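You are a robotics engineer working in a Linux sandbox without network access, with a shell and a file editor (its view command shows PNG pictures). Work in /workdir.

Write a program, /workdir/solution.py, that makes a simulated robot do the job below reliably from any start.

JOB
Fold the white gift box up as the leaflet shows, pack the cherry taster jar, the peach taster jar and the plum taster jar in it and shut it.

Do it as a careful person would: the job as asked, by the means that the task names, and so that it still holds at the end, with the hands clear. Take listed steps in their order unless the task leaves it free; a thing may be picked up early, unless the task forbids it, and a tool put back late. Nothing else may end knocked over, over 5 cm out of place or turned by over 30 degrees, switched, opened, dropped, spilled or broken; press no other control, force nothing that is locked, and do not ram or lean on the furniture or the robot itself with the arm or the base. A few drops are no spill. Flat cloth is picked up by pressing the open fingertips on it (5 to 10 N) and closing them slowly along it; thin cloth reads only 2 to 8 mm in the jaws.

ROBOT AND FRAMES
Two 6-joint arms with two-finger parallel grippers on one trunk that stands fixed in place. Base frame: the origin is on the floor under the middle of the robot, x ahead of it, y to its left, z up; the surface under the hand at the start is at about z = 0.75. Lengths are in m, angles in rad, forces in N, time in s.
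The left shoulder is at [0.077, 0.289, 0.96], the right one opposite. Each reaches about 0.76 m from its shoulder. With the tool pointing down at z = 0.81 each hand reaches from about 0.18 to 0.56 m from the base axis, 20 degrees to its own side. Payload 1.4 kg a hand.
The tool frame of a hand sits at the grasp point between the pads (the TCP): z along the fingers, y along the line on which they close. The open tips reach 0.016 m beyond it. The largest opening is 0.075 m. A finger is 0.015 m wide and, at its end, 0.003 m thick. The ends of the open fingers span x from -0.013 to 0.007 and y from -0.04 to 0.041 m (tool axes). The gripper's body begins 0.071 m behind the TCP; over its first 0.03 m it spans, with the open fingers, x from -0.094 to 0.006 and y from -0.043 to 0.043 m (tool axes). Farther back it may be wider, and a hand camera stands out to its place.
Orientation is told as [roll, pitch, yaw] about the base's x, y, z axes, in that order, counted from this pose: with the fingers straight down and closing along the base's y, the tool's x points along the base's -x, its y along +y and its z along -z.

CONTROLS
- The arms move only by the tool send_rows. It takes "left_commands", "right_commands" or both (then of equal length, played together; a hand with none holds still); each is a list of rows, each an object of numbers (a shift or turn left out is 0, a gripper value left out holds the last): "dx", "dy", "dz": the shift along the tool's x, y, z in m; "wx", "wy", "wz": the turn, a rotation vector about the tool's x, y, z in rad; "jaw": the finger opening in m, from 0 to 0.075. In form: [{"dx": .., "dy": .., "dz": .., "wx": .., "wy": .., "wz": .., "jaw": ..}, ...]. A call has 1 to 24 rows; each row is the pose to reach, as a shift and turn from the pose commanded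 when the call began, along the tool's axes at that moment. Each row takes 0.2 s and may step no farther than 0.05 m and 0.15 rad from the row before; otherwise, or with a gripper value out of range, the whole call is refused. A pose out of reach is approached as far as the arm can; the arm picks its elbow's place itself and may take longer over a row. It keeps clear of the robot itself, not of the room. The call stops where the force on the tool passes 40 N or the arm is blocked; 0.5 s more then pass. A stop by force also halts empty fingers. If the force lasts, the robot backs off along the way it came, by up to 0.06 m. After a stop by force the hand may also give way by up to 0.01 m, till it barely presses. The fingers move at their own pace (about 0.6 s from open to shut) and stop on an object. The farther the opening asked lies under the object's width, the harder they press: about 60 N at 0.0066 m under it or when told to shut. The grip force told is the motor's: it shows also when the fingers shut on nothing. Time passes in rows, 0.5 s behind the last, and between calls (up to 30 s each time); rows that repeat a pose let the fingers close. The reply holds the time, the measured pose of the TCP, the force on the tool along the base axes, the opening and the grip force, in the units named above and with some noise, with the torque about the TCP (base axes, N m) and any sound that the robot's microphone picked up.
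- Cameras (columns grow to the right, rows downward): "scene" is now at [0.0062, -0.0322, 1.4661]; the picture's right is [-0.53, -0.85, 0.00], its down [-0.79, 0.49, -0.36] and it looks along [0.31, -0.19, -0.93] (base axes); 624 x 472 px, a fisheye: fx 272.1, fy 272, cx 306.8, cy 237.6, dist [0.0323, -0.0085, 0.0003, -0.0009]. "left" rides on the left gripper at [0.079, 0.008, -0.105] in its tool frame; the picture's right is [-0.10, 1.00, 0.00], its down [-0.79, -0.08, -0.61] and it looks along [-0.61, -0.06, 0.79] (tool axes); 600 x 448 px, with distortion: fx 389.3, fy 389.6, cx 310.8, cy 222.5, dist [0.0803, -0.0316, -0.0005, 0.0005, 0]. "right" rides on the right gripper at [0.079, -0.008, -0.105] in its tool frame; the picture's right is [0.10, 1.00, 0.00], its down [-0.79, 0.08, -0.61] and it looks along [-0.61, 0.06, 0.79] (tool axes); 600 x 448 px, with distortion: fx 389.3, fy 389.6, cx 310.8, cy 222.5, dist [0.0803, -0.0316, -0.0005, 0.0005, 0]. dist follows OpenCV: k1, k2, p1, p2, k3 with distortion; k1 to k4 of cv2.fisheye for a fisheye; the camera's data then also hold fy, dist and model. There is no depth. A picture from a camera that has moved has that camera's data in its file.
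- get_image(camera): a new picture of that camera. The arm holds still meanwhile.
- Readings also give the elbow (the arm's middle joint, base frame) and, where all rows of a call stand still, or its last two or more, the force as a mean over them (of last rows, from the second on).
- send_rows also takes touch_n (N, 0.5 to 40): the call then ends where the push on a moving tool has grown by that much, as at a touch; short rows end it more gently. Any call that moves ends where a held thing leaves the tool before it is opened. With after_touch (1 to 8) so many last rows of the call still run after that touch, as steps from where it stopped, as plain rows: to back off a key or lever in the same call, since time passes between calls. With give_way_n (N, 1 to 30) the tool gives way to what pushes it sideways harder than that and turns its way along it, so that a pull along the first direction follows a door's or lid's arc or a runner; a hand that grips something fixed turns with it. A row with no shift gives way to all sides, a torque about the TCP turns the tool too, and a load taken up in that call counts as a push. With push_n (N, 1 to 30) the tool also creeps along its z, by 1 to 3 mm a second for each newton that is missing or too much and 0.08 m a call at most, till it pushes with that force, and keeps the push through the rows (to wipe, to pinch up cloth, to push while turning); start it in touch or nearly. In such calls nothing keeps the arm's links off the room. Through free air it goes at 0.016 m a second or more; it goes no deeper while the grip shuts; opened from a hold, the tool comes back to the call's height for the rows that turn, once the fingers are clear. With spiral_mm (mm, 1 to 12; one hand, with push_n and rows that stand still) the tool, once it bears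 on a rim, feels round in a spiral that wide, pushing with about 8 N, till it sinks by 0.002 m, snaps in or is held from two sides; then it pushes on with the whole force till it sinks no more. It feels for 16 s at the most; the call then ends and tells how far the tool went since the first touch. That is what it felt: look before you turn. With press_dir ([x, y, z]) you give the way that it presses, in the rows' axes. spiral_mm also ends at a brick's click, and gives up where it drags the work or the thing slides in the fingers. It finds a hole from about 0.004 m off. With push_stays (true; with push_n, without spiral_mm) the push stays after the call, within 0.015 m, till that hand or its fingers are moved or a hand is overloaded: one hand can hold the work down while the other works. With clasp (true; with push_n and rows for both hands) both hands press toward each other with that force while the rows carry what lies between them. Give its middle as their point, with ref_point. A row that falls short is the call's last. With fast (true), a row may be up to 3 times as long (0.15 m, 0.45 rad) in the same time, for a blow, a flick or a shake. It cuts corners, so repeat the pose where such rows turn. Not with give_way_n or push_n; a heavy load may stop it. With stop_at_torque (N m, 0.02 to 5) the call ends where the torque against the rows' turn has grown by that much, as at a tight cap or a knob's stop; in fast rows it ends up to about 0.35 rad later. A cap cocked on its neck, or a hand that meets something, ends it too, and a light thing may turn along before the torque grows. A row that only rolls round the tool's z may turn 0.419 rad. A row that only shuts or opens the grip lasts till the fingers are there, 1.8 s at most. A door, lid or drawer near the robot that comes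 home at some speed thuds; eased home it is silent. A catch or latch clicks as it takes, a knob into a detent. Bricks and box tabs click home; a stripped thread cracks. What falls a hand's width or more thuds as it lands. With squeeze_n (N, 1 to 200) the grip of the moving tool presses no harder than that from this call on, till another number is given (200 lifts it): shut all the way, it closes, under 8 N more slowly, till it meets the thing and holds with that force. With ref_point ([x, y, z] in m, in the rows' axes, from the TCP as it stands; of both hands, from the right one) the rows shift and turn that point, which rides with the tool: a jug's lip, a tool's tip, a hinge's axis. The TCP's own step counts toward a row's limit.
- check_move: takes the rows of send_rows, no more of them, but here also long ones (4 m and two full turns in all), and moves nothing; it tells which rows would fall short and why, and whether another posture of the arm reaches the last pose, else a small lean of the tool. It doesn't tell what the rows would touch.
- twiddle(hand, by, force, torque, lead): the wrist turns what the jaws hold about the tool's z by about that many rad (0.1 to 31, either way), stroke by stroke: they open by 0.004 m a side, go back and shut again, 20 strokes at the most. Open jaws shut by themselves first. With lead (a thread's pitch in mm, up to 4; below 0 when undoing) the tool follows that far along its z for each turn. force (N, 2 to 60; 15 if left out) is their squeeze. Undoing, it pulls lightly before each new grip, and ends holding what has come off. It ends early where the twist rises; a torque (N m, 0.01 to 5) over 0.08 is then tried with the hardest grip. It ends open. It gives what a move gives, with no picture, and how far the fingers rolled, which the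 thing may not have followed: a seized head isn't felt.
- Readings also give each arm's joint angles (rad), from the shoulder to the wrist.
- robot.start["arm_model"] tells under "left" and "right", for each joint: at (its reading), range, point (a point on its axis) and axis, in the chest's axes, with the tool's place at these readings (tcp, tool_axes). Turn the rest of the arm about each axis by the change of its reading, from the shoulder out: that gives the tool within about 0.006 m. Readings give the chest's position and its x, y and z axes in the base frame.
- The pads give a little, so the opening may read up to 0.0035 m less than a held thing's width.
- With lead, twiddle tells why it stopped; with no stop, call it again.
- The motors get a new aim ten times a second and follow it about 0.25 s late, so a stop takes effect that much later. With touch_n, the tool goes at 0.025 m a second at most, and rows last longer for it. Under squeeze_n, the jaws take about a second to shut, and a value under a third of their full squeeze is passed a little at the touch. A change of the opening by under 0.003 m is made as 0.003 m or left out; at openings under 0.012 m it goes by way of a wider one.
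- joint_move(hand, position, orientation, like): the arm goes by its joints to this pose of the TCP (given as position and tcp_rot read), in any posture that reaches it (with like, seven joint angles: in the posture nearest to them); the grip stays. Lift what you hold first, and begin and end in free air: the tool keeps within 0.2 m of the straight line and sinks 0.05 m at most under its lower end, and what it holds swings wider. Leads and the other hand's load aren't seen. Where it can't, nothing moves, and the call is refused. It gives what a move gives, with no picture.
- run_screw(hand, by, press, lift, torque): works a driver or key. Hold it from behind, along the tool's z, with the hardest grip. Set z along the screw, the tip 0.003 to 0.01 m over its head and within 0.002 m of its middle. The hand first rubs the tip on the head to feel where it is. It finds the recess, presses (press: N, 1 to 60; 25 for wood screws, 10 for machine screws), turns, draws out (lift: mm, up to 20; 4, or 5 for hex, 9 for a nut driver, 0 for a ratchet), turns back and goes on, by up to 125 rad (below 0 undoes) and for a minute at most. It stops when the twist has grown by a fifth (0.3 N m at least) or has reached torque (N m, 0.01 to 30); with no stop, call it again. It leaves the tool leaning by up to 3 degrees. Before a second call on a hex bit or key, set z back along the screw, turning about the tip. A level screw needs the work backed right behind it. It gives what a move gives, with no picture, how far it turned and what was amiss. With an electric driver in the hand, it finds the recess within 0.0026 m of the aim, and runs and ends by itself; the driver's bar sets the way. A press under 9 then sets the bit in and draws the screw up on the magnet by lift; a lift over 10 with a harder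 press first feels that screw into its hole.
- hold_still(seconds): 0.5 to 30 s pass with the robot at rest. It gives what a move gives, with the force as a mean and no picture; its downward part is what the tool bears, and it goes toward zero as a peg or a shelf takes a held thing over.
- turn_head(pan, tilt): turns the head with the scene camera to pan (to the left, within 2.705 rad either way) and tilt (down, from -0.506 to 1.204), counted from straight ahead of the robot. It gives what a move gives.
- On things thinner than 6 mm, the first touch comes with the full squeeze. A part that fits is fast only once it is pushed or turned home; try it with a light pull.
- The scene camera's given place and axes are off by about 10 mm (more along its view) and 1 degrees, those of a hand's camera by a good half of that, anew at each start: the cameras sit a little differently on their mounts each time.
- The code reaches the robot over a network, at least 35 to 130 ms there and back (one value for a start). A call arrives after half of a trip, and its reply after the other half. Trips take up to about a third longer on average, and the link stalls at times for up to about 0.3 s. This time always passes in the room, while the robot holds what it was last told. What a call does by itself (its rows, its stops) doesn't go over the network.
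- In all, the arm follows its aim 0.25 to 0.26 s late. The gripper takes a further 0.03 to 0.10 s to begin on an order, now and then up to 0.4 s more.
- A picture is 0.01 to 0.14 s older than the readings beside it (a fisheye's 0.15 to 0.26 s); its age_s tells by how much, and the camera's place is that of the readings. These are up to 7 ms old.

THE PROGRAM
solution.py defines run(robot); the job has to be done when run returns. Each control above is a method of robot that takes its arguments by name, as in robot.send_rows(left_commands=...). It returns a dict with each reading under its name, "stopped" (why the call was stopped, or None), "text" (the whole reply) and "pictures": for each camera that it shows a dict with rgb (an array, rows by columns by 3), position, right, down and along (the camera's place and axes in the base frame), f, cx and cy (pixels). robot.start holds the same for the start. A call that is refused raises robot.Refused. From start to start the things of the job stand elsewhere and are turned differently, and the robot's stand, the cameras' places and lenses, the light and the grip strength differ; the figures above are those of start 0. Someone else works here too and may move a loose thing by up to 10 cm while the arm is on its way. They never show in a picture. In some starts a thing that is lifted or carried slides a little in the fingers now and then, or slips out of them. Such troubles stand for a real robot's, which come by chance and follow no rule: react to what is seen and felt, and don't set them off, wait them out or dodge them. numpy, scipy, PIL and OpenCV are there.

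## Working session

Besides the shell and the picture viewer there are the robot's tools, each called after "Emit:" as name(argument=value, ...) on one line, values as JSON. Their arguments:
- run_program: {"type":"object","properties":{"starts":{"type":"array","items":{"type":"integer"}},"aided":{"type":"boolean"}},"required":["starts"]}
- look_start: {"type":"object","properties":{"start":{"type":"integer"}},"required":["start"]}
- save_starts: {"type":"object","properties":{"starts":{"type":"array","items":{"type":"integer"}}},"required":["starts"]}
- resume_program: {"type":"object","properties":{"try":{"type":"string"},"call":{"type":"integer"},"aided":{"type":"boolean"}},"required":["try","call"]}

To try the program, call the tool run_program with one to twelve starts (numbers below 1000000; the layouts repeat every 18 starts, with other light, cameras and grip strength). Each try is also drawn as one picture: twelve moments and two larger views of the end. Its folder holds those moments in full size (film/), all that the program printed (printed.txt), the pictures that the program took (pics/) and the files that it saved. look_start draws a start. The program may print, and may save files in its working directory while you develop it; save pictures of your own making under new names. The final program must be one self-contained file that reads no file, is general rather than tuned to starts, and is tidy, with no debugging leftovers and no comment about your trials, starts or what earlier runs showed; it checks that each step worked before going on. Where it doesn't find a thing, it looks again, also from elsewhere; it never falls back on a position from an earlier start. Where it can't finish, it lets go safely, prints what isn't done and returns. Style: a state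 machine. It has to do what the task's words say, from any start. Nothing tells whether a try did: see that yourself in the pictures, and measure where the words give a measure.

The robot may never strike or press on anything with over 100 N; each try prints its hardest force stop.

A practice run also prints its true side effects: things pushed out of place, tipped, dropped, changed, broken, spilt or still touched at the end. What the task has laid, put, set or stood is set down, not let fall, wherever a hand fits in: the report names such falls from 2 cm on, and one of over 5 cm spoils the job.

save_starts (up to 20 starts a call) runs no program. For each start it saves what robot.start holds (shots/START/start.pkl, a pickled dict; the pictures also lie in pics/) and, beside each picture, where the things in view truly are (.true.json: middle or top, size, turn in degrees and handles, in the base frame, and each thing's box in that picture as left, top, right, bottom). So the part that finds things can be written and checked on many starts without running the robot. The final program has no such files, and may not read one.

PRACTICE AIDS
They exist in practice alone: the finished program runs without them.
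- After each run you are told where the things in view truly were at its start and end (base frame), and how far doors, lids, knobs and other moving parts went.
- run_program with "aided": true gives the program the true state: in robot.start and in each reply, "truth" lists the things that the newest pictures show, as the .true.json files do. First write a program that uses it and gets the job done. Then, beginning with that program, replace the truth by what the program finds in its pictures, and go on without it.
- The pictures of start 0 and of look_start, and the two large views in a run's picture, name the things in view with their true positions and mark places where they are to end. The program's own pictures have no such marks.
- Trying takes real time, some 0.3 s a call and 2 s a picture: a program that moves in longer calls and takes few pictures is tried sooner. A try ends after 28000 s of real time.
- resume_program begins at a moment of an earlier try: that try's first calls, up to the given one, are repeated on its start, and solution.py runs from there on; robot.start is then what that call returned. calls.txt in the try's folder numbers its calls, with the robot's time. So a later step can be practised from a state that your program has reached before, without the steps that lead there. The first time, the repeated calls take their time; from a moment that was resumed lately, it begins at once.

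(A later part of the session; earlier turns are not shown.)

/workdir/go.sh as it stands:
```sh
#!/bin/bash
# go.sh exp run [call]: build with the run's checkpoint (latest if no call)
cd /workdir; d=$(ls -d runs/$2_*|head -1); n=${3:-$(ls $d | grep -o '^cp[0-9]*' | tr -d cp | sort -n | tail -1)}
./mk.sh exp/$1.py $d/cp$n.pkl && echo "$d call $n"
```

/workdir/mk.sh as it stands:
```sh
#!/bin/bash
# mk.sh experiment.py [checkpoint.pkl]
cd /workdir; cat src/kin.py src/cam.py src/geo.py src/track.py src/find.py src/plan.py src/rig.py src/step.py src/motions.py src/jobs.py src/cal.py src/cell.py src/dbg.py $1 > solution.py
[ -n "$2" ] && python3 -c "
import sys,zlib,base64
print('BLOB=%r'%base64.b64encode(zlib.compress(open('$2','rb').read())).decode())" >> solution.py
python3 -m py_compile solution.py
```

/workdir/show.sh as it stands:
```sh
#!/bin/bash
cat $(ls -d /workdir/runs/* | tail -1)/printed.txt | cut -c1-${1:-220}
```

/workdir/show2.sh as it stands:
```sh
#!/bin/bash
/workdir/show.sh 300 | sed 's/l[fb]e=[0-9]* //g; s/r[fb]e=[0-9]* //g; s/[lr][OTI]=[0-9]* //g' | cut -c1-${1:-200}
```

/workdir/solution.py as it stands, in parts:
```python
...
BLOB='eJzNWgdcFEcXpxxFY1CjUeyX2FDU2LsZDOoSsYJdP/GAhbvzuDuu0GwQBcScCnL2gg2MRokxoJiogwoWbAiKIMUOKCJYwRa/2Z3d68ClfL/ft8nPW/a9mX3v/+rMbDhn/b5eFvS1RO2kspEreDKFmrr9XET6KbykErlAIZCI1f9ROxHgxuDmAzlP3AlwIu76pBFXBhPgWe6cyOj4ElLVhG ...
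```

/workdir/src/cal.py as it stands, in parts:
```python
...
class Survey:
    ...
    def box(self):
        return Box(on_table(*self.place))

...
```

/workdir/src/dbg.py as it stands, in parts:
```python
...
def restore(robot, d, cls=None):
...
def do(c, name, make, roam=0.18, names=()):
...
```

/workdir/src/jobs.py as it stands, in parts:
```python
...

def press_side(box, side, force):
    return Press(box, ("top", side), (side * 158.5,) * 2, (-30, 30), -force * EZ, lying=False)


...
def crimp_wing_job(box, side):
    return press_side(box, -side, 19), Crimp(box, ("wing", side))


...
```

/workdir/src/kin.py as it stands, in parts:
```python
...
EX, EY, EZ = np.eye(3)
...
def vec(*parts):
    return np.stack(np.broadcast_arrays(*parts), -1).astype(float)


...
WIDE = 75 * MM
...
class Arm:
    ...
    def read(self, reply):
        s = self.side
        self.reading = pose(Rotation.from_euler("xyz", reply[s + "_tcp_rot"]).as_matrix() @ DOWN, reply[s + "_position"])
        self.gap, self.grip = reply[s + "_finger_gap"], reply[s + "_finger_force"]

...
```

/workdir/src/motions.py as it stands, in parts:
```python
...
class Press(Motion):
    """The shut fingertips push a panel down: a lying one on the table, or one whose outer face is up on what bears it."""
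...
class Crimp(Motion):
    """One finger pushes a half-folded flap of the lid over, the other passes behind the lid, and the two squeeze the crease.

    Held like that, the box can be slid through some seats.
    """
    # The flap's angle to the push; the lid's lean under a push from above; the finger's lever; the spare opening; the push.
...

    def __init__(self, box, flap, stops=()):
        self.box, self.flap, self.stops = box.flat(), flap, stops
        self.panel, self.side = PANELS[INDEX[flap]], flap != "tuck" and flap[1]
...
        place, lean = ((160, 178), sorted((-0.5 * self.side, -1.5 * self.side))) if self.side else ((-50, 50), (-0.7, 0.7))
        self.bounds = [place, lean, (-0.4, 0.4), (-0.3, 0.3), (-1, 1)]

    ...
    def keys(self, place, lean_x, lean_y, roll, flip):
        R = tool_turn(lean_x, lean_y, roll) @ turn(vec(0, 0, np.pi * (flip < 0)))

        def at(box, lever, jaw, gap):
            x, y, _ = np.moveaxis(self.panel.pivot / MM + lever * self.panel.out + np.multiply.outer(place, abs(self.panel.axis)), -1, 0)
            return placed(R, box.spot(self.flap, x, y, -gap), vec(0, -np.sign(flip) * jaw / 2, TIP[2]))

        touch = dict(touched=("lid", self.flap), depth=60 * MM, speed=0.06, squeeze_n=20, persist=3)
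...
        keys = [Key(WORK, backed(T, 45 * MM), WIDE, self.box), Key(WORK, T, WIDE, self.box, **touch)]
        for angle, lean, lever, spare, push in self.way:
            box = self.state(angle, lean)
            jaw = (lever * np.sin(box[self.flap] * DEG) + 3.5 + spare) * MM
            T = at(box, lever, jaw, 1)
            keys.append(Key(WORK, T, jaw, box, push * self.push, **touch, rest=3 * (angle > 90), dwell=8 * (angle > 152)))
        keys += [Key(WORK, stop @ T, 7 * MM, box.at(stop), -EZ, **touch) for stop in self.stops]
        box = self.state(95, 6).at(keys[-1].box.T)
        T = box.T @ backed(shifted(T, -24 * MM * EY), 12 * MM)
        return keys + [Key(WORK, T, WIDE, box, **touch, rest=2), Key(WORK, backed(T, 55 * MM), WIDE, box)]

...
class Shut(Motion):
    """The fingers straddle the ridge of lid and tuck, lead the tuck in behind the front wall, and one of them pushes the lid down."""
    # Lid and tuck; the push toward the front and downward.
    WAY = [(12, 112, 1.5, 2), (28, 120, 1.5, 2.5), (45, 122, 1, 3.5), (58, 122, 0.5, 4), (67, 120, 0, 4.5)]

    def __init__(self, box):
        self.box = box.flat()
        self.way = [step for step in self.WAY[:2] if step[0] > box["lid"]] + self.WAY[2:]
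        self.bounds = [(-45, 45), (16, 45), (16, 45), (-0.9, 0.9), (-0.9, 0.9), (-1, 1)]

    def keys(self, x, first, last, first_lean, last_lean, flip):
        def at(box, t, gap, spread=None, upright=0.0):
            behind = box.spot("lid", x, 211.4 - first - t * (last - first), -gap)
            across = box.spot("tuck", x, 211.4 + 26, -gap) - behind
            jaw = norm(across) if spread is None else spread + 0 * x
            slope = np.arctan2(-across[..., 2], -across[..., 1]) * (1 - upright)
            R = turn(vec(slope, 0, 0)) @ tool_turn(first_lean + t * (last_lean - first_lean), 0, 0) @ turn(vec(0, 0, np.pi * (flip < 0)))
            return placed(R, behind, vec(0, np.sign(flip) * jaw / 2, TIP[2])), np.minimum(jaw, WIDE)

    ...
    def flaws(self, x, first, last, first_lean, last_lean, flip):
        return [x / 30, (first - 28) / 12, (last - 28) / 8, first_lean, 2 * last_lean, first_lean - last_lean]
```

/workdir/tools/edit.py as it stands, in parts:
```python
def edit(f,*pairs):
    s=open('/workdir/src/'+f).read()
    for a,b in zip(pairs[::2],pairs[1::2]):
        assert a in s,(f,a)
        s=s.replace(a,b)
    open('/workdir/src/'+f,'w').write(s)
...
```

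```bash
cd /workdir; cat src/cell.py src/dbg.py; cat tools/scan.py
```

```text
class Trouble(Exception):
    """A step could not be carried out as planned."""


class Cell:
    """The robot at its table, and what it knows of the things there."""

    def __init__(self, robot):
        self.rig = Rig(robot)
        self.arms = self.rig.arms
        self.box = Box(on_table(0.4, 0.15, 0))
        self.things = []

    def travel(self, arm, goal, jaw=None, keep_other=True):
        """Bring an arm to joint angles through free air."""
        jaw = arm.jaw if jaw is None else jaw
        for _ in range(3):
            self.rig.settle(arm)
            way = route(arm, goal, max(jaw, arm.gap), self.rig.other(arm), self.box, self.things)
            if way is None and not keep_other:
                self.park(self.rig.other(arm))
                return self.travel(arm, goal, jaw)
            if way is None:
                raise Trouble("no free way for the %s arm" % arm.side)
            self.rig.move(arm, way, jaw)
            if abs(arm.q - goal).max() < 0.04:
                return
            arm.astray = True
        raise Trouble("the %s arm is held up" % arm.side)

    def park(self, arm):
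        side = np.sign(arm.chain.point[0, 1])
        self.travel(arm, arm.solve(pose(turn(side * 0.6 * EZ) @ DOWN, [0.25, side * 0.43, TABLE + 0.24]))[0])

    def inside_table(self, pts):
        """How far inside the table's near and right edges points lie."""
        return rotate(inv(self.table), pts - self.table[:3, 3])[..., :2].min(-1)

    def seat_lack(self, seats):
        """What speaks against seats for the box: their distance, and things or the table's edge too near its panels."""
        now = self.box.seat()
        away = np.c_[seats[:, :2, 3] - now[:2, 3], 0.05 * (seats[:, :2, 0] - now[:2, 0])] / 0.12
        pts = apply(seats, np.vstack(self.box.local().corners()))
        room = np.c_[gap_among(pts, ROBOT_BODY + self.things) / (15 * MM), self.inside_table(pts[:, :4]) / (20 * MM)]
        return np.c_[away, -away, lack(room) * (abs(away).max() > 1e-5)]

    def perform(self, choice):
        """Play a plan's keys; tells whether the hands got through them."""
        seat, begun, done = self.box.seat(), set(), True
        joints = [arm.solve(seat @ np.array([key.T for key in keys]))[0] for arm, keys in zip(choice.arms, choice.keys)]

        first, second = choice.arms
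        if len(joints) == 1 or room_between(both_balls(first, joints[0], WIDE), standing(second)).min() < 1.5:
            self.park(second)

        def manner(moment):
            hand, i = min(moment.items())
            pace = choice.keys[hand][i].pace
            return list(moment), pace, i == 0, i * (bool(pace["rest"]) or VERBOSE > 1)

        for (hands, pace, arriving, _), group in groupby(moments(choice.keys), manner):
            group, motions = list(group), {}
            for hand in hands:
                arm, steps = choice.arms[hand], [moment[hand] for moment in group]
                keys = [choice.keys[hand][i] for i in steps]
                if arriving:
                    self.travel(arm, joints[hand][0], keys[0].jaw, keep_other=bool(begun))
                    begun.add(hand)
                else:
                    motions[arm] = joints[hand][steps], [key.jaw for key in keys], np.array([key.load(seat) for key in keys])
            done &= not motions or self.rig.move_together(motions, **pace)
            if VERBOSE and motions: note(self.rig, 'key %d' % steps[-1], arm, seat)
            if keys[-1].box:
                self.box = keys[-1].box.at(seat @ keys[-1].box.T)
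        return done

    def drag_to(self, goal):
        """Slide the lying box toward a seat, as far as two hands can take it at once."""
        seat = self.box.seat()
        shift, spin = goal[:2, 3] - seat[:2, 3], wrap(heading(goal) - heading(seat))
        for share in min(1, 1.0 / (abs(spin) + 1e-6)) * np.array([1, 0.5]):
            stops = [inv(seat) @ on_table(*seat[:2, 3] + t * shift, heading(seat) + t * spin) for t in np.linspace(0, share, 4)]
            choice = Job(self, Drag(self.box, stops), Drag(self.box, stops)).best()
            if VERBOSE: print('  drag share %.2f cost %.1f room %.2f' % (share, choice.cost, choice.room), choice.x)
            if choice.room > 0.5:
                return self.perform(choice)
        raise Trouble("the box can't be slid")

    def carry_to(self, goal):
        """Lift the box by its front wall and set it down on a seat, or on the way there."""
        seat = self.box.seat()
        shift, spin = goal[:2, 3] - seat[:2, 3], wrap(heading(goal) - heading(seat))
        for share in (1, 0.5):
            stops = [inv(seat) @ on_table(*seat[:2, 3] + t * shift, heading(seat) + t * spin) for t in np.linspace(0, share, 3 + int(2 * abs(spin)))]
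            for motions in carry_jobs(self.box, stops):
                choice = Job(self, *motions).best()
                explain(choice)
                if choice.room > 0.3:
                    return self.perform(choice)
        raise Trouble("the box can't be carried")

    def viewpoint(self, arm, names, avoid=()):
        """A posture from which a hand's camera shows much of the box, and of some panels above all."""
        target = self.box.spot("floor", 0, 15, 30) + 0.02 * RANDOM.normal(size=(4000, 3))
        q = viewpoints(arm, target, (0.28, 0.36), len(target))
        other = self.rig.other(arm)
        side = np.sign(arm.chain.point[0, 1]) * (balls(arm, q, arm.jaw)[:, :OUTER, 1] - self.box.T[1, 3])
        q = q[side.min(1) > -0.05][:150]
        q = q[free_room(arm, q, arm.jaw, other, self.box, self.things).min(1) > 4]
        if not len(q):
            return None
        q = q[np.argsort(norm((q - arm.q) * [2, 2, 2, 1, 1, 0.7]) + RANDOM.random(len(q)))[:25]]
        weights = np.array([3 if p.name in names else 0.5 for p in PANELS])
        eyes = arm.tool_at(q) @ arm.mount
        worth = [weights @ np.sqrt(np.bincount(visible_edges(self.box, arm.lens, T)[0], minlength=len(PANELS))) for T in eyes]
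        return q[np.argmax(worth)]

    def glance(self, names=()):
        """Pictures of the box from both hands and from the head."""
        sights = []
        for arm in sorted(self.arms, key=lambda arm: -arm.tool[2, 3]):
            goal = self.viewpoint(arm, names)
            if goal is None:
                self.park(arm)
            else:
                self.travel(arm, goal, keep_other=True)
                sights.append(arm)
        return [self.rig.sight(arm) for arm in sights + [None]]

    def survey_table(self):
        """Find the blank, the tray, the table's edges and the leaflet in a picture of the scene camera."""
        sight = self.rig.sight()
        table = find_table(sight)[1]
        (share, blank), tray, foot = find_blank(sight), find_tray(sight)[1], find_leaflet(sight, table)[1]
        self.table = table
        self.things = [Slab(*tray[:2, 3], heading(tray), *TRAY[:2], 45 * MM),
                       Slab(*apply(foot, [LEAFLET[1] / 2, 0, 0])[:2], heading(foot), *LEAFLET[[1, 0, 2]])]
        return sight, Box(blank)

    def align_scene(self):
        sight = self.rig.sight()
        result = fit(self.box, [sight], np.zeros(6), np.zeros(len(PANELS)), [np.repeat([0.02, 0.015], 3)], (12, 8, 4, 3, 2))
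        self.rig.scene_error = difference(result.cameras[0], sight.view.T)
        return result

    def calibrate(self):
        survey = Survey(self.arms, self.box)
        for arm in self.arms:
            target = apply(self.box.T, RANDOM.uniform([-0.1, -0.03, 0], [0.1, 0.12, 0], (5000, 3)))
            q = viewpoints(arm, target, (0.24, 0.33), len(target))
            q = q[free_room(arm, q, WIDE, self.rig.other(arm), self.box, self.things).min(1) > 4]
            chosen = [q[norm(q - np.median(q, 0)).argmin()]]
            while len(chosen) < 14:
                chosen.append(q[norm((q[:, None] - chosen) * [2, 2, 2, 1, 1, 0.7]).min(1).argmax()])
            for goal in chosen:
                self.travel(arm, goal, WIDE)
                if survey.add(arm, self.rig.sight(arm)) and len(survey.shots[arm]) in (1, 3):
                    survey.solve()
                if len(survey.shots[arm]) == 9:
                    break
            if len(survey.shots[arm]) < 5:
                raise Trouble("the %s camera doesn't find the blank" % arm.side)
            survey.solve()
            survey.add_fingertips(arm)
            self.park(arm)
        misfit = survey.solve()
        self.box = survey.box
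        return survey, misfit


np.set_printoptions(precision=3, suppress=True, linewidth=220)
SHORT = {'front wall': 'front', 'back wall': 'back', 'lid': 'lid', 'tuck flap': 'tuck'}
for _s, _l in (('left', -1), ('right', 1)):
    for _a, _b in (('front ear', 'front ear'), ('back ear', 'back ear'), ('outer wall', 'outer'), ('wall top', 'top'), ('inner wall', 'inner'), ('lid wing', 'wing')):
        SHORT[_s + ' ' + _a] = (_b, _l)
TRUE = {}


def short(name):
    if isinstance(name, str):
        return {'front': 'F', 'back': 'B', 'lid': 'L', 'tuck': 'TK'}.get(name, name)
    return 'lr'[name[1] > 0] + {'front ear': 'fe', 'back ear': 'be', 'outer': 'O', 'top': 'T', 'inner': 'I', 'wing': 'W'}[name[0]]


def truth(r):
    cur = {}
    tr = r.get('truth') or []
    for t in (tr['things'] if isinstance(tr, dict) else tr):
        n = t['name'].replace('white gift box', '').strip()
        cur[SHORT.get(n, n or 'box')] = t
    TRUE.update(cur)
    return cur


def true_box():
    b = TRUE['box']
    return Box(on_table(b['centre'][0], b['centre'][1], b['yaw'] * DEG), [TRUE.get(p.name, {'now': 0})['now'] * DEG for p in PANELS])


def state_text(r):
    cur = truth(r)
    b = cur.get('box')
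    s = ' '.join('%s=%d' % (short(k), round(cur[k]['now'])) for k in SHORT.values() if k in cur and abs(cur[k]['now']) > 2.4)
    return s + (' (%d %d y%d t%d)' % (*np.round(np.array(b['centre'][:2]) * 1000), b['yaw'], b['tilt']) if b else '')


def box_text(box):
    s = ' '.join('%s=%d' % (short(p.name), round(box[p.name])) for p in PANELS[1:] if abs(box[p.name]) > 1.4)
    return s + ' box(%.3f %.3f %.3f y%d t%d)' % (*box.T[:3, 3], round(heading(box.T) / DEG), round(np.arccos(min(box.T[2, 2], 1)) / DEG))


def note(rig, tag, arm=None, B=None):
    r = rig.reply
    s = ''
    if arm is not None:
        Bi = np.eye(4) if B is None else inv(B)
        s = '%s %d,%d,%d F %d,%d,%d g%d' % (arm.side[0], *np.round(apply(Bi @ arm.tool, TIP) * 1000), *np.round(Bi[:3, :3] @ arm.push()), round(arm.gap * 1000))
    extra = [l for l in r['text'].split('\n') if l and not l.startswith(('stops so', 'left_', 'right_', 'clock', 'chest', 'head', 'left joints', 'right joints'))]
    print('%d %s %s | %s %s' % (r['clock'], tag, s, state_text(r), ' '.join(extra)[:200]))


VERBOSE = True
import pickle, base64, zlib, time


class Counted:
    def __init__(self, robot, start=None, n=0):
        self.robot, self.n, self.start, self.Refused = robot, n, start or robot.start, robot.Refused

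    def __getattr__(self, name):
        f = getattr(self.robot, name)
        def call(**k):
            self.n += 1
            r = f(**k)
            truth(r)
            return r
        return call


def checkpoint(c, **more):
    start = {k: v for k, v in c.rig.robot.start.items() if k in ('arm_model', 'chest axes', 'chest position') or k.startswith(('left_', 'right_'))}
    start['pictures'] = {k: dict(v, rgb=np.zeros(v['rgb'].shape[:2]+(0,), np.uint8)) for k, v in c.rig.robot.start['pictures'].items()}
    d = dict(start=start, n=c.rig.robot.n, arms=[(a.error, a.aim, a.jaw, a.reading, a.gap) for a in c.arms], scene=c.rig.scene_error, box=(c.box.T, c.box.angles),
             things=[(s.seat, s.half, s.top, s.radius) for s in c.things], table=c.table, true=dict(TRUE), more=more)
    pickle.dump(d, open('cp%d.pkl' % d['n'], 'wb'))


def restore(robot, d, cls=None):
    if isinstance(d, str):
        d = pickle.loads(zlib.decompress(base64.b64decode(d)))
    c = (cls or Cell)(Counted(robot, d['start'], d['n']))
    for a, v in zip(c.arms, d['arms']):
        a.error, a.aim, a.jaw, a.reading, a.gap = v
    for a in c.arms: a.lens.size = np.array([600, 448])
    c.rig.scene_error, c.box, c.table = d['scene'], Box(*d['box']), d['table']
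    c.things = [Slab(*seat[:2, 3], heading(seat), *(2 * half), *rest) for seat, half, *rest in d['things']]
    c.rig.reply = robot.start
    TRUE.update(d['true'])
    c.more = d['more']
    return c


def explain(ch, limit=0.8):
    if not VERBOSE: return print('  %s cost %.0f room %.2f at %.2f %.2f %d' % (ch.arms[0].side[0], ch.cost, ch.room, *ch.x[-3:-1], ch.x[-1] / DEG))
    job, arms = ch.job, ch.arms
    x = ch.x[None]; seats = on_table(*x[:, -3:].T); keys = job.keys(x)
    flaws = job.rooms(arms, x)[1]
    out = ['%s cost %.1f room %.2f flaws %.1f seat %.1f' % (arms[0].side[0], ch.cost, ch.room, (flaws ** 2).sum(), cost_of(job.cell.seat_lack(seats))[0])]
    centres, now = [], {}
    for h, (arm, ks) in enumerate(zip(arms, keys)):
        q, give, room = job.reach(arm, seats, ks)
        if room.min() < limit: out.append('%d.%d %s %.1f' % (h, room.argmin() % len(ks), ['lee', 'aimlee', 'lag', 'table', 'jump'][room.argmin() // len(ks)], room.min()))
        centres.append(both_balls(arm, q, np.array([k.gap for k in ks]), give))
        r = room_around(centres[-1], job.cell.things)[:, 0]
        if r.min() < limit: out.append('%d.%d obst %.1f b%d' % (h, r.min(1).argmin(), r.min(), r.min(0).argmin()))
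    for h, (m, part) in enumerate(zip(job.motions, np.split(x.T, job.cuts))):
        if min([9] + [r[0] for r in m.rooms(*part)]) < limit: out.append('%d own' % h)
    for moment in moments(keys):
        for hand, i in moment.items(): now[hand] = keys[hand][i], centres[hand][:, i]
        box = keys[hand][i].box or box
        for h, (k, at) in now.items():
            r = room_at(at[0], box, seats, k.touched, k.depth)[0]
            if r.min() < limit and (h == hand or r.min() < 0.6): out.append('%d.%d box(h%d) %.1f b%d' % (hand, i, h, r.min(), r.argmin()))
        if len(now) == 2:
            r = room_between(now[0][1], now[1][1]).min()
            if r < limit: out.append('%d.%d arms %.1f' % (hand, i, r))
    print('  ' + '; '.join(out)[:300]); print('  x', ' '.join('%.2f' % v if abs(v) < 10 else '%d' % v for v in ch.x))


def aided_look(c, names=()):
    sights = c.glance(names)
    t = TRUE['box']
    angles = true_box().angles
    flat = Box(np.eye(4), angles)
    tilt = flat.folded({'back': t['tilt']}).flat('back').T if t['tilt'] else np.eye(4)
    seat = on_table(*(np.array(t['centre'][:2]) + c.more['gauge'][:2] - (turn(t['yaw'] * DEG * EZ) @ tilt[:3, 3])[:2]), t['yaw'] * DEG + c.more['gauge'][2])
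    guess = Box(seat @ tilt, angles)
    r = fit(guess, sights, [0.02, 0.02, 0.02, 0.004, 0.004, 0.002], np.full(len(PANELS), 0.015), [np.repeat([0.004, 0.001], 3)] * len(sights), (8, 5, 3, 2))
    c.box = r.box
    pickle.dump(dict(guess=(guess.T, guess.angles), fit=(r.box.T, r.box.angles), sights=[(s.view.__dict__, s.T, s.hidden > 0) for s in sights]), open('look%d.pkl' % c.rig.robot.n, 'wb'))
    print('look %d: %s share %.2f off %s' % (c.rig.robot.n, box_text(c.box), r.share, np.round(difference(r.box.T, guess.T) * [57, 57, 57, 1000, 1000, 1000], 1)))


def do(c, name, make, roam=0.18, names=()):
    for _ in range(3):
        t0 = time.time(); ch = Job(c, *make(c.box)).best()
        print(name, '%.0fs' % (time.time() - t0)); explain(ch)
        if ch.room > 0.5 and ch.cost < 40: break
        far = Job(c, *make(c.box)).best(roam); explain(far)
        if far.room < 0.5 and far.cost > ch.cost - 5:
            if ch.room > 0.1: break
            raise Trouble('no plan')
        (c.carry_to if c.box['back'] > 35 else c.drag_to)(far.seat); aided_look(c)
    ok = c.perform(ch)
    if not ok: print('STOPPED')
    aided_look(c, names); checkpoint(c, **c.more)
exec(open('/workdir/tools/common.py').read())
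c=cell_from('runs/038_start2/cp151.pkl'); c.things=c.things[1:]+[Slab(0.46,-0.22,-68*DEG,0.12,0.26,0.004)]
S={'front':88,'back':88}
for s in (1,-1): S.update({(n,s):90 for n in ('front ear','back ear','outer','top','inner')})
def sc(name,state,make,y=0.05):
    res=[]
    for yaw in (0,-90,180,90):
        c.box=Box(on_table(0.4,y,yaw*DEG)).folded(state)
        ch=Job(c,*make(c.box)).best(0.12)
        res.append('%s %.0f/%.2f @%.2f,%.2f,%d'%(ch.arms[len(ch.keys)-1].side[0],ch.cost,ch.room,ch.x[-3],ch.x[-2],wrap(ch.x[-1])/DEG))
    print(name,' | '.join(res),flush=True)
def one(name,state,make,yaw=-87,roam=0.12,at=(0.42,0.05)):
    c.box=Box(on_table(*at,yaw*DEG)).folded(state)
    ch=Job(c,*make(c.box)).best(roam); print(name); explain(ch,1.0); return ch
```

```bash
cd /workdir; cat tools/edit.py; python3 - <<'E'
exec(open('tools/edit.py').read())
edit('motions.py',
'''    WAY = [(85, 13, 36, 35, 4), (113, 16, 35, 18, 4.3), (130, 16, 32, 0, 4.3), (150, 12, 30, -1, 3), (172, 7, 30, 0, 1.5)]
''','''    TUCK_WAY = [(85, 13, 36, 35, 4), (113, 16, 35, 18, 4.3), (130, 16, 32, 0, 4.3), (150, 12, 30, -1, 3), (172, 7, 30, 0, 1.5)]
    WING_WAY = [(88, 0, 27, 25, 3.5), (108, 0, 26, 10, 5), (125, 0, 26, 0, 5), (143, 0, 27, -1, 3.5), (155, 0, 28, -1, 2)]
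''',
'''        self.way = self.WAY[int(box[flap] > 75):]
        self.push = vec(-0.85 * self.side, 0, -0.25) if self.side else -EZ
''','''        self.way = (self.WING_WAY if self.side else self.TUCK_WAY)[int(box[flap] > 75):]
        self.push = vec(-0.85 * self.side, 0.15, -0.25) if self.side else -EZ
''',
'''        T = at(self.box, 36, WIDE, 7)
''','''        T = at(self.box, self.way[0][2], WIDE, 7)
''',
'''dwell=8 * (angle > 160)''','''dwell=8 * (angle > 152)''')
E
./go.sh e40 065 549
```

```text
def edit(f,*pairs):
    s=open('/workdir/src/'+f).read()
    for a,b in zip(pairs[::2],pairs[1::2]):
        assert a in s,(f,a)
        s=s.replace(a,b)
    open('/workdir/src/'+f,'w').write(s)
def cut(f,a,b,new):
    s=open('/workdir/src/'+f).read()
    i=s.index(a); j=len(s) if b is None else s.index(b,i)
    open('/workdir/src/'+f,'w').write(s[:i]+new+s[j:])
runs/065_start2 call 549
```

Emit:
resume_program(try="065_start2", call=549, aided=true)

```text
start 2: the program ran to its end; ended at 1484 s after 65 calls; force stops 0; side effects: none; picture: runs/067_start2/film.png
truly, at the start (base frame, m): white gift box middle [0.389, 0.171, 0.751], turned -64.0 degrees; cherry taster jar middle [0.385, -0.25, 0.773], turned -68.0 degrees; white gift box inside top [0.393, 0.173, 0.753], turned -64.0 degrees; peach taster jar middle [0.459, -0.22, 0.773], turned -68.0 degrees; plum taster jar middle [0.533, -0.189, 0.773], turned -68.0 degrees; white gift box front wall middle [0.315, 0.136, 0.751], turned to 0.0 degrees (shut 90.0, open 0.0); white gift box right front ear middle [0.365, 0.035, 0.751], turned to -0.0 degrees (shut 90.0, open 0.0); white gift box left front ear middle [0.267, 0.238, 0.751], turned to -0.0 degrees (shut 90.0, open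 0.0); white gift box right outer wall middle [0.443, 0.06, 0.751], turned to -0.0 degrees (shut 90.0, open 0.0); white gift box left outer wall middle [0.335, 0.283, 0.751], turned to -0.0 degrees (shut 90.0, open 0.0); white gift box back wall middle [0.463, 0.207, 0.751], turned to -0.0 degrees (shut 90.0, open 0.0); white gift box right wall top middle [0.458, 0.029, 0.751], turned to -0.0 degrees (shut 90.0, open 0.0); white gift box left wall top middle [0.32, 0.313, 0.751], turned to -0.0 degrees (shut 90.0, open 0.0); white gift box right back ear middle [0.51, 0.105, 0.751], turned to 0.0 degrees (shut 90.0, open 0.0); white gift box right inner wall middle [0.472, 0.0, 0.751], turned to -0.0 degrees (shut 90.0, open 0.0); white gift box left back ear middle [0.412, 0.308, 0.751], turned to 0.0 degrees (shut 90.0, open 0.0)
truly, at the end (base frame, m): white gift box middle [0.398, 0.044, 0.752], turned -90.0 degrees; cherry taster jar middle [0.385, -0.25, 0.773], turned -68.0 degrees; white gift box inside top [0.402, 0.044, 0.753], turned -90.0 degrees; peach taster jar middle [0.459, -0.22, 0.773], turned -68.0 degrees; plum taster jar middle [0.533, -0.189, 0.773], turned -68.0 degrees; white gift box left lid wing middle [0.42, 0.13, 0.859], turned to 78.4 degrees (shut 90.0, open 0.0); white gift box left wall top middle [0.398, 0.134, 0.812], turned to 94.8 degrees (shut 90.0, open 0.0); white gift box tuck flap middle [0.409, 0.044, 0.901], turned to 102.8 degrees (shut 90.0, open 0.0); white gift box left outer wall middle [0.398, 0.137, 0.782], turned to 89.6 degrees (shut 90.0, open 0.0); white gift box left inner wall middle [0.398, 0.13, 0.782], turned to 84.5 degrees (shut 90.0, open 0.0); white gift box front wall middle [0.346, 0.044, 0.782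], turned to 90.4 degrees (shut 90.0, open 0.0); white gift box right lid wing middle [0.419, -0.041, 0.859], turned to 82.6 degrees (shut 90.0, open 0.0); white gift box lid middle [0.441, 0.044, 0.862], turned to 7.3 degrees (shut 90.0, open 0.0); white gift box right wall top middle [0.397, -0.046, 0.812], turned to 92.5 degrees (shut 90.0, open 0.0); white gift box right inner wall middle [0.397, -0.043, 0.783], turned to 86.8 degrees (shut 90.0, open 0.0); white gift box right outer wall middle [0.397, -0.05, 0.782], turned to 89.6 degrees (shut 90.0, open 0.0)
truly, parts that move: white gift box front wall turns from 90 (shut) to 0 (open) degrees: 0 at the start, 0 to 90.4 on the way, 90.4 at the end; white gift box right front ear turns from 90 (shut) to 0 (open) degrees: -0 at the start, -0 to -0 on the way, -0 at the end; white gift box left front ear turns from 90 (shut) to 0 (open) degrees: -0 at the start, -0 to -0 on the way, -0 at the end; white gift box right outer wall turns from 90 (shut) to 0 (open) degrees: -0 at the start, -0 to 90.4 on the way, 89.6 at the end; white gift box left outer wall turns from 90 (shut) to 0 (open) degrees: -0 at the start, -0 to 90.4 on the way, 89.6 at the end; white gift box back wall turns from 90 (shut) to 0 (open) degrees: -0 at the start, -0 to 91.3 on the way, 90.8 at the end; white gift box right wall top turns from 90 (shut) to 0 (open) degrees: -0 at the start, -0 to 92.6 on the way, 92.5 at the end; white gift box left wall top turns from 90 (shut) to 0 (open) degrees: -0 at the start, -0 to 95 on the way, 94.8 at the end
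88 rI=92 rW=67 (370 92 y-124 t0) 
1373 key 9 l -84,-28,141 F 0,0,1 g75 | F=90 B=91 L=7 TK=103 lO=90 lT=85 lI=94 lW=68 rT=88 rI=92 rW=67 (373 91 y-124 t0) 
1374 key 10 l -90,-28,194 F -1,0,2 g75 | F=90 B=91 L=7 TK=103 lO=90 lT=85 lI=94 lW=68 rT=88 rI=92 rW=67 (373 91 y-124 t0) 
look 569: F=90 B=91 L=7 TK=104 rfe=89 rbe=90 rW=66 rO=90 rT=88 rI=92 lfe=89 lbe=90 lW=68 lO=89 lT=85 lI=94 box(0.364 0.090 0.750 y-124 t0) share 0.71 off [ 0.1 -0.2  0.1 -1.8  2.5 -0.1]
crimp wing 3s
  l cost 12.1 room 0.93 flaws 11.3 seat 0.0
  x -158 -28 -0.00 0.23 -3.13 166 -1.38 -0.09 0.01 -0.13 0.36 0.09 -2.17
1392 key 1 l -91,-27,72 F 0,1,-2 g0 | F=90 L=7 TK=103 lO=90 lT=85 lI=94 lW=68 rbe=90 rT=88 rI=92 rW=67 (373 91 y-124 t0) 
1394 key 2 l -89,-38,59 F -1,1,-15 g0 | F=90 L=7 TK=103 lO=90 lT=89 lI=90 lW=68 rbe=90 rT=88 rI=92 rW=67 (373 91 y-124 t0) 
1400 key 1 r 99,59,112 F -1,0,0 g75 | F=90 L=7 lO=90 lT=89 lI=90 lW=68 rbe=90 rO=90 rT=88 rI=92 rW=67 (373 91 y-124 t0) 
1402 key 2 r 81,49,114 F -1,0,0 g55 | F=90 L=7 lO=90 lT=89 lI=90 lW=68 rbe=90 rO=90 rT=88 rI=92 rW=94 (373 91 y-124 t0) 
1403 key 3 r 73,45,116 F -4,0,-2 g40 | L=7 TK=103 lO=90 lT=90 lI=89 lW=68 rbe=89 rO=90 rT=88 rI=92 rW=107 (375 91 y-123 t1) 
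1405 key 4 r 66,41,117 F -4,0,-1 g25 | L=7 TK=103 lO=90 lT=91 lI=88 lW=68 rbe=90 rO=90 rT=88 rI=92 rW=120 (376 91 y-122 t1) 
1406 key 5 r 58,44,123 F -4,-1,-2 g18 | L=8 TK=103 lO=90 lT=92 lI=87 lW=68 rbe=90 rO=90 rT=88 rI=92 rW=134 (378 92 y-122 t4) 
1420 key 6 r 54,45,124 F -4,-1,-2 g13 | L=6 TK=103 lO=90 lT=95 lI=84 lW=68 rbe=90 rO=90 rT=88 rI=92 rW=145 (380 96 y-123 t3) 
1422 key 7 r 69,14,112 F 1,0,0 g75 | F=90 L=7 lO=90 lT=95 lI=84 lW=68 rbe=90 rO=90 rT=88 rI=92 rW=83 (379 96 y-124 t3) 
1423 key 8 r 121,12,126 F 5,1,3 g75 | F=90 TK=103 lO=90 lT=95 lI=84 lW=68 rbe=90 rO=90 rT=88 rI=92 rW=83 (379 96 y-124 t3) 
1424 key 3 l -90,-36,64 F 1,1,1 g0 | F=90 TK=103 lO=90 lT=95 lI=84 lW=68 rbe=90 rO=90 rT=88 rI=92 rW=83 (379 96 y-124 t0) 
1425 key 4 l -89,-44,96 F 0,0,3 g0 | F=90 TK=103 lO=90 lT=95 lI=84 lW=68 rbe=90 rO=90 rT=88 rI=92 rW=83 (379 96 y-124 t0) 
look 591: F=90 B=91 L=7 TK=103 rfe=89 rbe=89 rW=82 rO=90 rT=88 rI=92 lfe=89 lbe=90 lW=68 lO=91 lT=95 lI=84 box(0.369 0.094 0.749 y-124 t0) share 0.71 off [ 0.  -0.1  0.3 -2.4  1.3 -0.6]
crimp wing 2s
  r cost 13 room 1.19 at 0.37 0.09 -124
look 614: F=90 B=91 L=7 TK=103 rfe=89 rbe=90 rW=82 rO=89 rT=93 rI=87 lfe=90 lbe=90 lW=78 lO=89 lT=95 lI=85 box(0.389 0.040 0.750 y-91 t0) share 0.67 off [-0.1  0.1 -0.5 -1.5 -0.9  0.2]
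```

```bash
cd /workdir; ./show2.sh 150
```

```text
crimp wing 3s
  l cost 32.6 room 0.43 flaws 19.8 seat 0.0; 0.2 lag 0.8; 1.4 obst 0.4 b58; 1.6 box(h1) 0.4 b10
  x -158 -30 0.44 -0.10 -2.94 170 -1.23 -0.20 0.28 -0.57 0.40 0.01 -1.74
  l cost 12.7 room 1.00 flaws 11.5 seat 0.6
  x -158 -25 0.09 0.27 3.13 170 -1.39 -0.07 -0.01 -0.28 0.37 0.10 -2.16
  l cost 0.2 room 1.55 flaws 0.2 seat 0.0
  x -8.77 0.10 0.03 -0.03 -0.68 0.40 0.01 -1.74
1348 key 1 l -9,40,165 F 0,0,0 g75 | F=90 B=91 L=7 TK=87 lW=68 rW=67 (403 14 y-99 t0) 
1350 key 2 l -14,11,134 F 0,0,-1 g56 | F=90 B=91 L=11 TK=109 lW=68 rW=67 (403 14 y-99 t0) 
1352 key 3 l -14,11,129 F 0,0,-1 g30 | F=90 B=91 L=12 TK=134 lW=68 rW=67 (395 16 y-99 t0) 
1354 key 4 l -12,18,129 F 0,0,-1 g22 | F=90 B=91 L=9 TK=145 lW=68 rW=67 (393 15 y-100 t0) 
1364 key 5 l -10,34,130 F 0,0,-1 g12 | F=90 B=91 L=6 TK=163 lW=68 rW=67 (399 13 y-101 t0) 
1368 key 6 l -10,37,130 F 0,0,-1 g8 | F=90 B=91 L=6 TK=172 lW=68 rW=67 (398 12 y-101 t0) 
1369 key 7 l -37,16,130 F -1,0,0 g7 | F=90 B=91 L=8 TK=172 lW=68 rW=67 (385 48 y-112 t0) 
1371 key 8 l -70,-6,129 F -1,0,0 g7 | F=90 B=91 L=8 TK=172 lW=68 rW=67 (370 92 y-124 t0) 
1373 key 9 l -84,-28,141 F 0,0,1 g75 | F=90 B=91 L=7 TK=103 lW=68 rW=67 (373 91 y-124 t0) 
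1374 key 10 l -90,-28,194 F -1,0,2 g75 | F=90 B=91 L=7 TK=103 lW=68 rW=67 (373 91 y-124 t0) 
look 569: F=90 B=91 L=7 TK=104 rW=66 lW=68 box(0.364 0.090 0.750 y-124 t0) share 0.71 off [ 0.1 -0.2  0.1 -1.8  2.5 -0.1]
crimp wing 3s
  l cost 12.1 room 0.93 flaws 11.3 seat 0.0
  x -158 -28 -0.00 0.23 -3.13 166 -1.38 -0.09 0.01 -0.13 0.36 0.09 -2.17
1392 key 1 l -91,-27,72 F 0,1,-2 g0 | F=90 L=7 TK=103 lW=68 rW=67 (373 91 y-124 t0) 
1394 key 2 l -89,-38,59 F -1,1,-15 g0 | F=90 L=7 TK=103 lW=68 rW=67 (373 91 y-124 t0) 
1400 key 1 r 99,59,112 F -1,0,0 g75 | F=90 L=7 lW=68 rW=67 (373 91 y-124 t0) 
1402 key 2 r 81,49,114 F -1,0,0 g55 | F=90 L=7 lW=68 rW=94 (373 91 y-124 t0) 
1403 key 3 r 73,45,116 F -4,0,-2 g40 | L=7 TK=103 lW=68 rW=107 (375 91 y-123 t1) 
1405 key 4 r 66,41,117 F -4,0,-1 g25 | L=7 TK=103 lW=68 rW=120 (376 91 y-122 t1) 
1406 key 5 r 58,44,123 F -4,-1,-2 g18 | L=8 TK=103 lW=68 rW=134 (378 92 y-122 t4) 
1420 key 6 r 54,45,124 F -4,-1,-2 g13 | L=6 TK=103 lW=68 rW=145 (380 96 y-123 t3) 
1422 key 7 r 69,14,112 F 1,0,0 g75 | F=90 L=7 lW=68 rW=83 (379 96 y-124 t3) 
1423 key 8 r 121,12,126 F 5,1,3 g75 | F=90 TK=103 lW=68 rW=83 (379 96 y-124 t3) 
1424 key 3 l -90,-36,64 F 1,1,1 g0 | F=90 TK=103 lW=68 rW=83 (379 96 y-124 t0) 
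1425 key 4 l -89,-44,96 F 0,0,3 g0 | F=90 TK=103 lW=68 rW=83 (379 96 y-124 t0) 
look 591: F=90 B=91 L=7 TK=103 rW=82 lW=68 box(0.369 0.094 0.749 y-124 t0) share 0.71 off [ 0.  -0.1  0.3 -2.4  1.3 -0.6]
crimp wing 2s
  r cost 13 room 1.19 at 0.37 0.09 -124
look 614: F=90 B=91 L=7 TK=103 rW=82 lW=78 box(0.389 0.040 0.750 y-91 t0) share 0.67 off [-0.1  0.1 -0.5 -1.5 -0.9  0.2]
```

```bash
cd /workdir; cat > exp/e41.py <<'E'
def run(robot):
    global VERBOSE
    c=restore(robot,BLOB)
    VERBOSE=2
    do(c,'shut',shut_job)
E
./go.sh e41 067 614
```

```text
runs/067_start2 call 614
```

Emit:
resume_program(try="067_start2", call=614, aided=true)

```text
start 2: the program ran to its end; ended at 1521 s after 20 calls; force stops 0; side effects: none; picture: runs/068_start2/film.png
truly, at the start (base frame, m): white gift box middle [0.389, 0.171, 0.751], turned -64.0 degrees; cherry taster jar middle [0.385, -0.25, 0.773], turned -68.0 degrees; white gift box inside top [0.393, 0.173, 0.753], turned -64.0 degrees; peach taster jar middle [0.459, -0.22, 0.773], turned -68.0 degrees; plum taster jar middle [0.533, -0.189, 0.773], turned -68.0 degrees; white gift box front wall middle [0.315, 0.136, 0.751], turned to 0.0 degrees (shut 90.0, open 0.0); white gift box right front ear middle [0.365, 0.035, 0.751], turned to -0.0 degrees (shut 90.0, open 0.0); white gift box left front ear middle [0.267, 0.238, 0.751], turned to -0.0 degrees (shut 90.0, open 0.0); white gift box right outer wall middle [0.443, 0.06, 0.751], turned to -0.0 degrees (shut 90.0, open 0.0); white gift box left outer wall middle [0.335, 0.283, 0.751], turned to -0.0 degrees (shut 90.0, open 0.0); white gift box back wall middle [0.463, 0.207, 0.751], turned to -0.0 degrees (shut 90.0,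 open 0.0); white gift box right wall top middle [0.458, 0.029, 0.751], turned to -0.0 degrees (shut 90.0, open 0.0); white gift box left wall top middle [0.32, 0.313, 0.751], turned to -0.0 degrees (shut 90.0, open 0.0); white gift box right back ear middle [0.51, 0.105, 0.751], turned to 0.0 degrees (shut 90.0, open 0.0); white gift box right inner wall middle [0.472, 0.0, 0.751], turned to -0.0 degrees (shut 90.0, open 0.0); white gift box left back ear middle [0.412, 0.308, 0.751], turned to 0.0 degrees (shut 90.0, open 0.0)
truly, at the end (base frame, m): white gift box middle [0.33, 0.034, 0.752], turned -35.0 degrees; cherry taster jar middle [0.385, -0.25, 0.773], turned -68.0 degrees; white gift box inside top [0.333, 0.037, 0.753], turned -35.0 degrees; peach taster jar middle [0.459, -0.22, 0.773], turned -68.0 degrees; plum taster jar middle [0.533, -0.189, 0.773], turned -68.0 degrees; white gift box tuck flap middle [0.336, 0.041, 0.904], turned to 95.3 degrees (shut 90.0, open 0.0); white gift box lid middle [0.355, 0.069, 0.862], turned to 8.7 degrees (shut 90.0, open 0.0); white gift box right lid wing middle [0.412, 0.002, 0.858], turned to 82.5 degrees (shut 90.0, open 0.0); white gift box left lid wing middle [0.272, 0.102, 0.858], turned to 77.3 degrees (shut 90.0, open 0.0); white gift box right wall top middle [0.404, -0.018, 0.812], turned to 92.5 degrees (shut 90.0, open 0.0); white gift box back wall middle [0.36, 0.076, 0.782], turned to 90.3 degrees (shut 90.0, open 0.0); white gift box left wall top middle [0.257, 0.086, 0.812], turned to 94.8 degrees (shut 90.0, open 0.0); taster jar tray middle [0.459, -0.22, 0.755], turned -68.0 degrees; white gift box front wall middle [0.301, -0.008, 0.782], turned to 90.4 degrees (shut 90.0, open 0.0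); white gift box right inner wall middle [0.401, -0.016, 0.783], turned to 86.8 degrees (shut 90.0, open 0.0); white gift box right outer wall middle [0.407, -0.02, 0.782], turned to 89.6 degrees (shut 90.0, open 0.0)
truly, parts that move: white gift box front wall turns from 90 (shut) to 0 (open) degrees: 0 at the start, 0 to 90.4 on the way, 90.4 at the end; white gift box right front ear turns from 90 (shut) to 0 (open) degrees: -0 at the start, -0 to -0 on the way, -0 at the end; white gift box left front ear turns from 90 (shut) to 0 (open) degrees: -0 at the start, -0 to -0 on the way, -0 at the end; white gift box right outer wall turns from 90 (shut) to 0 (open) degrees: -0 at the start, -0 to 90.4 on the way, 89.6 at the end; white gift box left outer wall turns from 90 (shut) to 0 (open) degrees: -0 at the start, -0 to 90.4 on the way, 89.6 at the end; white gift box back wall turns from 90 (shut) to 0 (open) degrees: -0 at the start, -0 to 91.3 on the way, 90.3 at the end; white gift box right wall top turns from 90 (shut) to 0 (open) degrees: -0 at the start, -0 to 92.6 on the way, 92.5 at the end; white gift box left wall top turns from 90 (shut) to 0 (open) degrees: -0 at the start, -0 to 95 on the way, 94.8 at the end
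shut 1s
  l cost 1.6 room 1.55 flaws 1.6 seat 0.0
  x 3.01 21 28 0.82 0.09 0.42 0.39 0.04 -1.59
1494 key 1 l 3,28,146 F 0,0,0 g42 | F=90 B=91 L=7 TK=103 lO=90 lT=95 lI=84 lW=78 rT=92 rI=87 rW=83 (398 44 y-90 t0) 
1495 key 2 l 2,12,140 F 0,0,-2 g30 | F=90 B=91 L=11 TK=122 lO=90 lT=95 lI=84 lW=78 rT=92 rI=87 rW=83 (385 45 y-90 t0) 
1497 key 3 l 3,-6,128 F 0,0,-3 g30 | F=90 B=91 L=16 TK=134 lO=90 lT=95 lI=84 lW=78 rT=92 rI=87 rW=83 (376 45 y-89 t0) 
1500 key 4 l 5,-17,111 F 0,0,-4 g30 | F=90 B=91 L=17 TK=150 lO=90 lT=95 lI=84 lW=78 rT=92 rI=87 rW=82 (362 44 y-89 t0) 
1501 key 5 l 5,-24,97 F 0,1,-5 g30 | F=90 B=91 L=24 TK=151 lO=90 lT=95 lI=84 lW=78 rT=92 rI=87 rW=82 (356 44 y-90 t0) 
1503 key 6 l 4,-29,83 F 0,2,-5 g30 | F=90 B=91 L=25 TK=154 lO=90 lT=95 lI=84 lW=77 rT=92 rI=87 rW=82 (338 40 y-89 t0) 
1504 key 7 l 1,-54,73 F 0,1,-5 g66 | F=90 B=91 L=11 TK=106 lO=90 lT=95 lI=84 lW=77 rT=92 rI=87 rW=82 (323 40 y-93 t0) 
1505 key 8 l 4,-47,69 F 2,4,-16 g66 | F=90 B=91 L=22 TK=106 lO=90 lT=95 lI=84 lW=77 rT=92 rI=87 rW=82 (324 40 y-93 t9) 
1508 key 9 l 5,-49,66 F 3,5,-24 g66 | F=90 B=90 L=25 TK=106 lO=90 lT=95 lI=84 lW=77 rT=92 rI=87 rW=82 (324 40 y-93 t10) 
1509 key 10 l 2,-44,73 F 2,2,-7 g66 | F=90 B=90 L=16 TK=106 lO=90 lT=95 lI=84 lW=77 rT=92 rI=87 rW=82 (323 40 y-93 t5) 
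1511 key 11 l 3,-53,113 F 0,0,0 g66 | F=90 B=90 L=10 TK=103 lO=90 lT=95 lI=84 lW=77 rT=92 rI=87 rW=82 (322 40 y-92 t0) 
look 634: F=90 B=90 L=9 TK=95 rfe=89 rbe=90 rW=83 rO=89 rT=93 rI=87 lfe=90 lbe=90 lW=77 lO=90 lT=95 lI=84 box(0.322 0.032 0.750 y-36 t1) share 0.69 off [-0.5 -0.4 -0.4 -0.7  1.4 -0.2]
```

```bash
cd /workdir; ./show.sh 190
```

```text
shut 1s
  l cost 1.6 room 1.55 flaws 1.6 seat 0.0
  x 3.01 21 28 0.82 0.09 0.42 0.39 0.04 -1.59
1494 key 1 l 3,28,146 F 0,0,0 g42 | F=90 B=91 L=7 TK=103 lO=90 lT=95 lI=84 lW=78 rT=92 rI=87 rW=83 (398 44 y-90 t0) 
1495 key 2 l 2,12,140 F 0,0,-2 g30 | F=90 B=91 L=11 TK=122 lO=90 lT=95 lI=84 lW=78 rT=92 rI=87 rW=83 (385 45 y-90 t0) 
1497 key 3 l 3,-6,128 F 0,0,-3 g30 | F=90 B=91 L=16 TK=134 lO=90 lT=95 lI=84 lW=78 rT=92 rI=87 rW=83 (376 45 y-89 t0) 
1500 key 4 l 5,-17,111 F 0,0,-4 g30 | F=90 B=91 L=17 TK=150 lO=90 lT=95 lI=84 lW=78 rT=92 rI=87 rW=82 (362 44 y-89 t0) 
1501 key 5 l 5,-24,97 F 0,1,-5 g30 | F=90 B=91 L=24 TK=151 lO=90 lT=95 lI=84 lW=78 rT=92 rI=87 rW=82 (356 44 y-90 t0) 
1503 key 6 l 4,-29,83 F 0,2,-5 g30 | F=90 B=91 L=25 TK=154 lO=90 lT=95 lI=84 lW=77 rT=92 rI=87 rW=82 (338 40 y-89 t0) 
1504 key 7 l 1,-54,73 F 0,1,-5 g66 | F=90 B=91 L=11 TK=106 lO=90 lT=95 lI=84 lW=77 rT=92 rI=87 rW=82 (323 40 y-93 t0) 
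1505 key 8 l 4,-47,69 F 2,4,-16 g66 | F=90 B=91 L=22 TK=106 lO=90 lT=95 lI=84 lW=77 rT=92 rI=87 rW=82 (324 40 y-93 t9) 
1508 key 9 l 5,-49,66 F 3,5,-24 g66 | F=90 B=90 L=25 TK=106 lO=90 lT=95 lI=84 lW=77 rT=92 rI=87 rW=82 (324 40 y-93 t10) 
1509 key 10 l 2,-44,73 F 2,2,-7 g66 | F=90 B=90 L=16 TK=106 lO=90 lT=95 lI=84 lW=77 rT=92 rI=87 rW=82 (323 40 y-93 t5) 
1511 key 11 l 3,-53,113 F 0,0,0 g66 | F=90 B=90 L=10 TK=103 lO=90 lT=95 lI=84 lW=77 rT=92 rI=87 rW=82 (322 40 y-92 t0) 
look 634: F=90 B=90 L=9 TK=95 rfe=89 rbe=90 rW=83 rO=89 rT=93 rI=87 lfe=90 lbe=90 lW=77 lO=90 lT=95 lI=84 box(0.322 0.032 0.750 y-36 t1) share 0.69 off [-0.5 -0.4 -0.4 -0.7  1.4 -0.2]
```

```bash
cd /workdir; python3 - <<'E'
exec(open('tools/edit.py').read())
edit('motions.py',
'''(143, 0, 27, -1, 3.5), (155, 0, 28, -1, 2)]''','''(143, 0, 27, -1, 3), (165, 0, 28, -1.5, 1.5)]''',
'''WAY = [(12, 112, 1.5, 2), (28, 120, 1.5, 2.5), (45, 122, 1, 3.5), (58, 122, 0.5, 4), (67, 120, 0, 4.5)]''',
'''WAY = [(12, 112, 0.7, 4), (26, 118, 0.7, 5), (43, 120, 0.5, 4.5), (57, 120, 0.3, 4), (67, 118, 0, 4)]''',
'''211.4 + 26, -gap''','''211.4 + 17 + 6 * t, -gap''',
'''[(-45, 45), (16, 45), (16, 45),''','''[(-45, 45), (12, 30), (16, 35),''',
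'''(first - 28) / 12, (last - 28) / 8''','''(first - 17) / 6, (last - 24) / 6''')
edit('jobs.py','''def press_side(box, side, force):
    return Press(box, ("top", side), (side * 158.5,) * 2, (-30, 30), -force * EZ, lying=False)''',
'''def press_side(box, side, force, ys=(-30, 30)):
    return Press(box, ("top", side), (side * 158.5,) * 2, ys, -force * EZ, lying=False)''',
'press_side(box, -side, 19), Crimp','press_side(box, -side, 19, (-15, 15)), Crimp')
E
cat > exp/e42.py <<'E'
def run(robot):
    global VERBOSE
    c=restore(robot,BLOB)
    c.things[0].top=0.03
    VERBOSE=1
    for s in (-1,1):
        do(c,'crimp wing',lambda b:crimp_wing_job(b,s))
        if c.box['wing',s]<84: return
    VERBOSE=2
    do(c,'shut',shut_job)
E
./go.sh e42 067 614
```

```text
runs/067_start2 call 614
```

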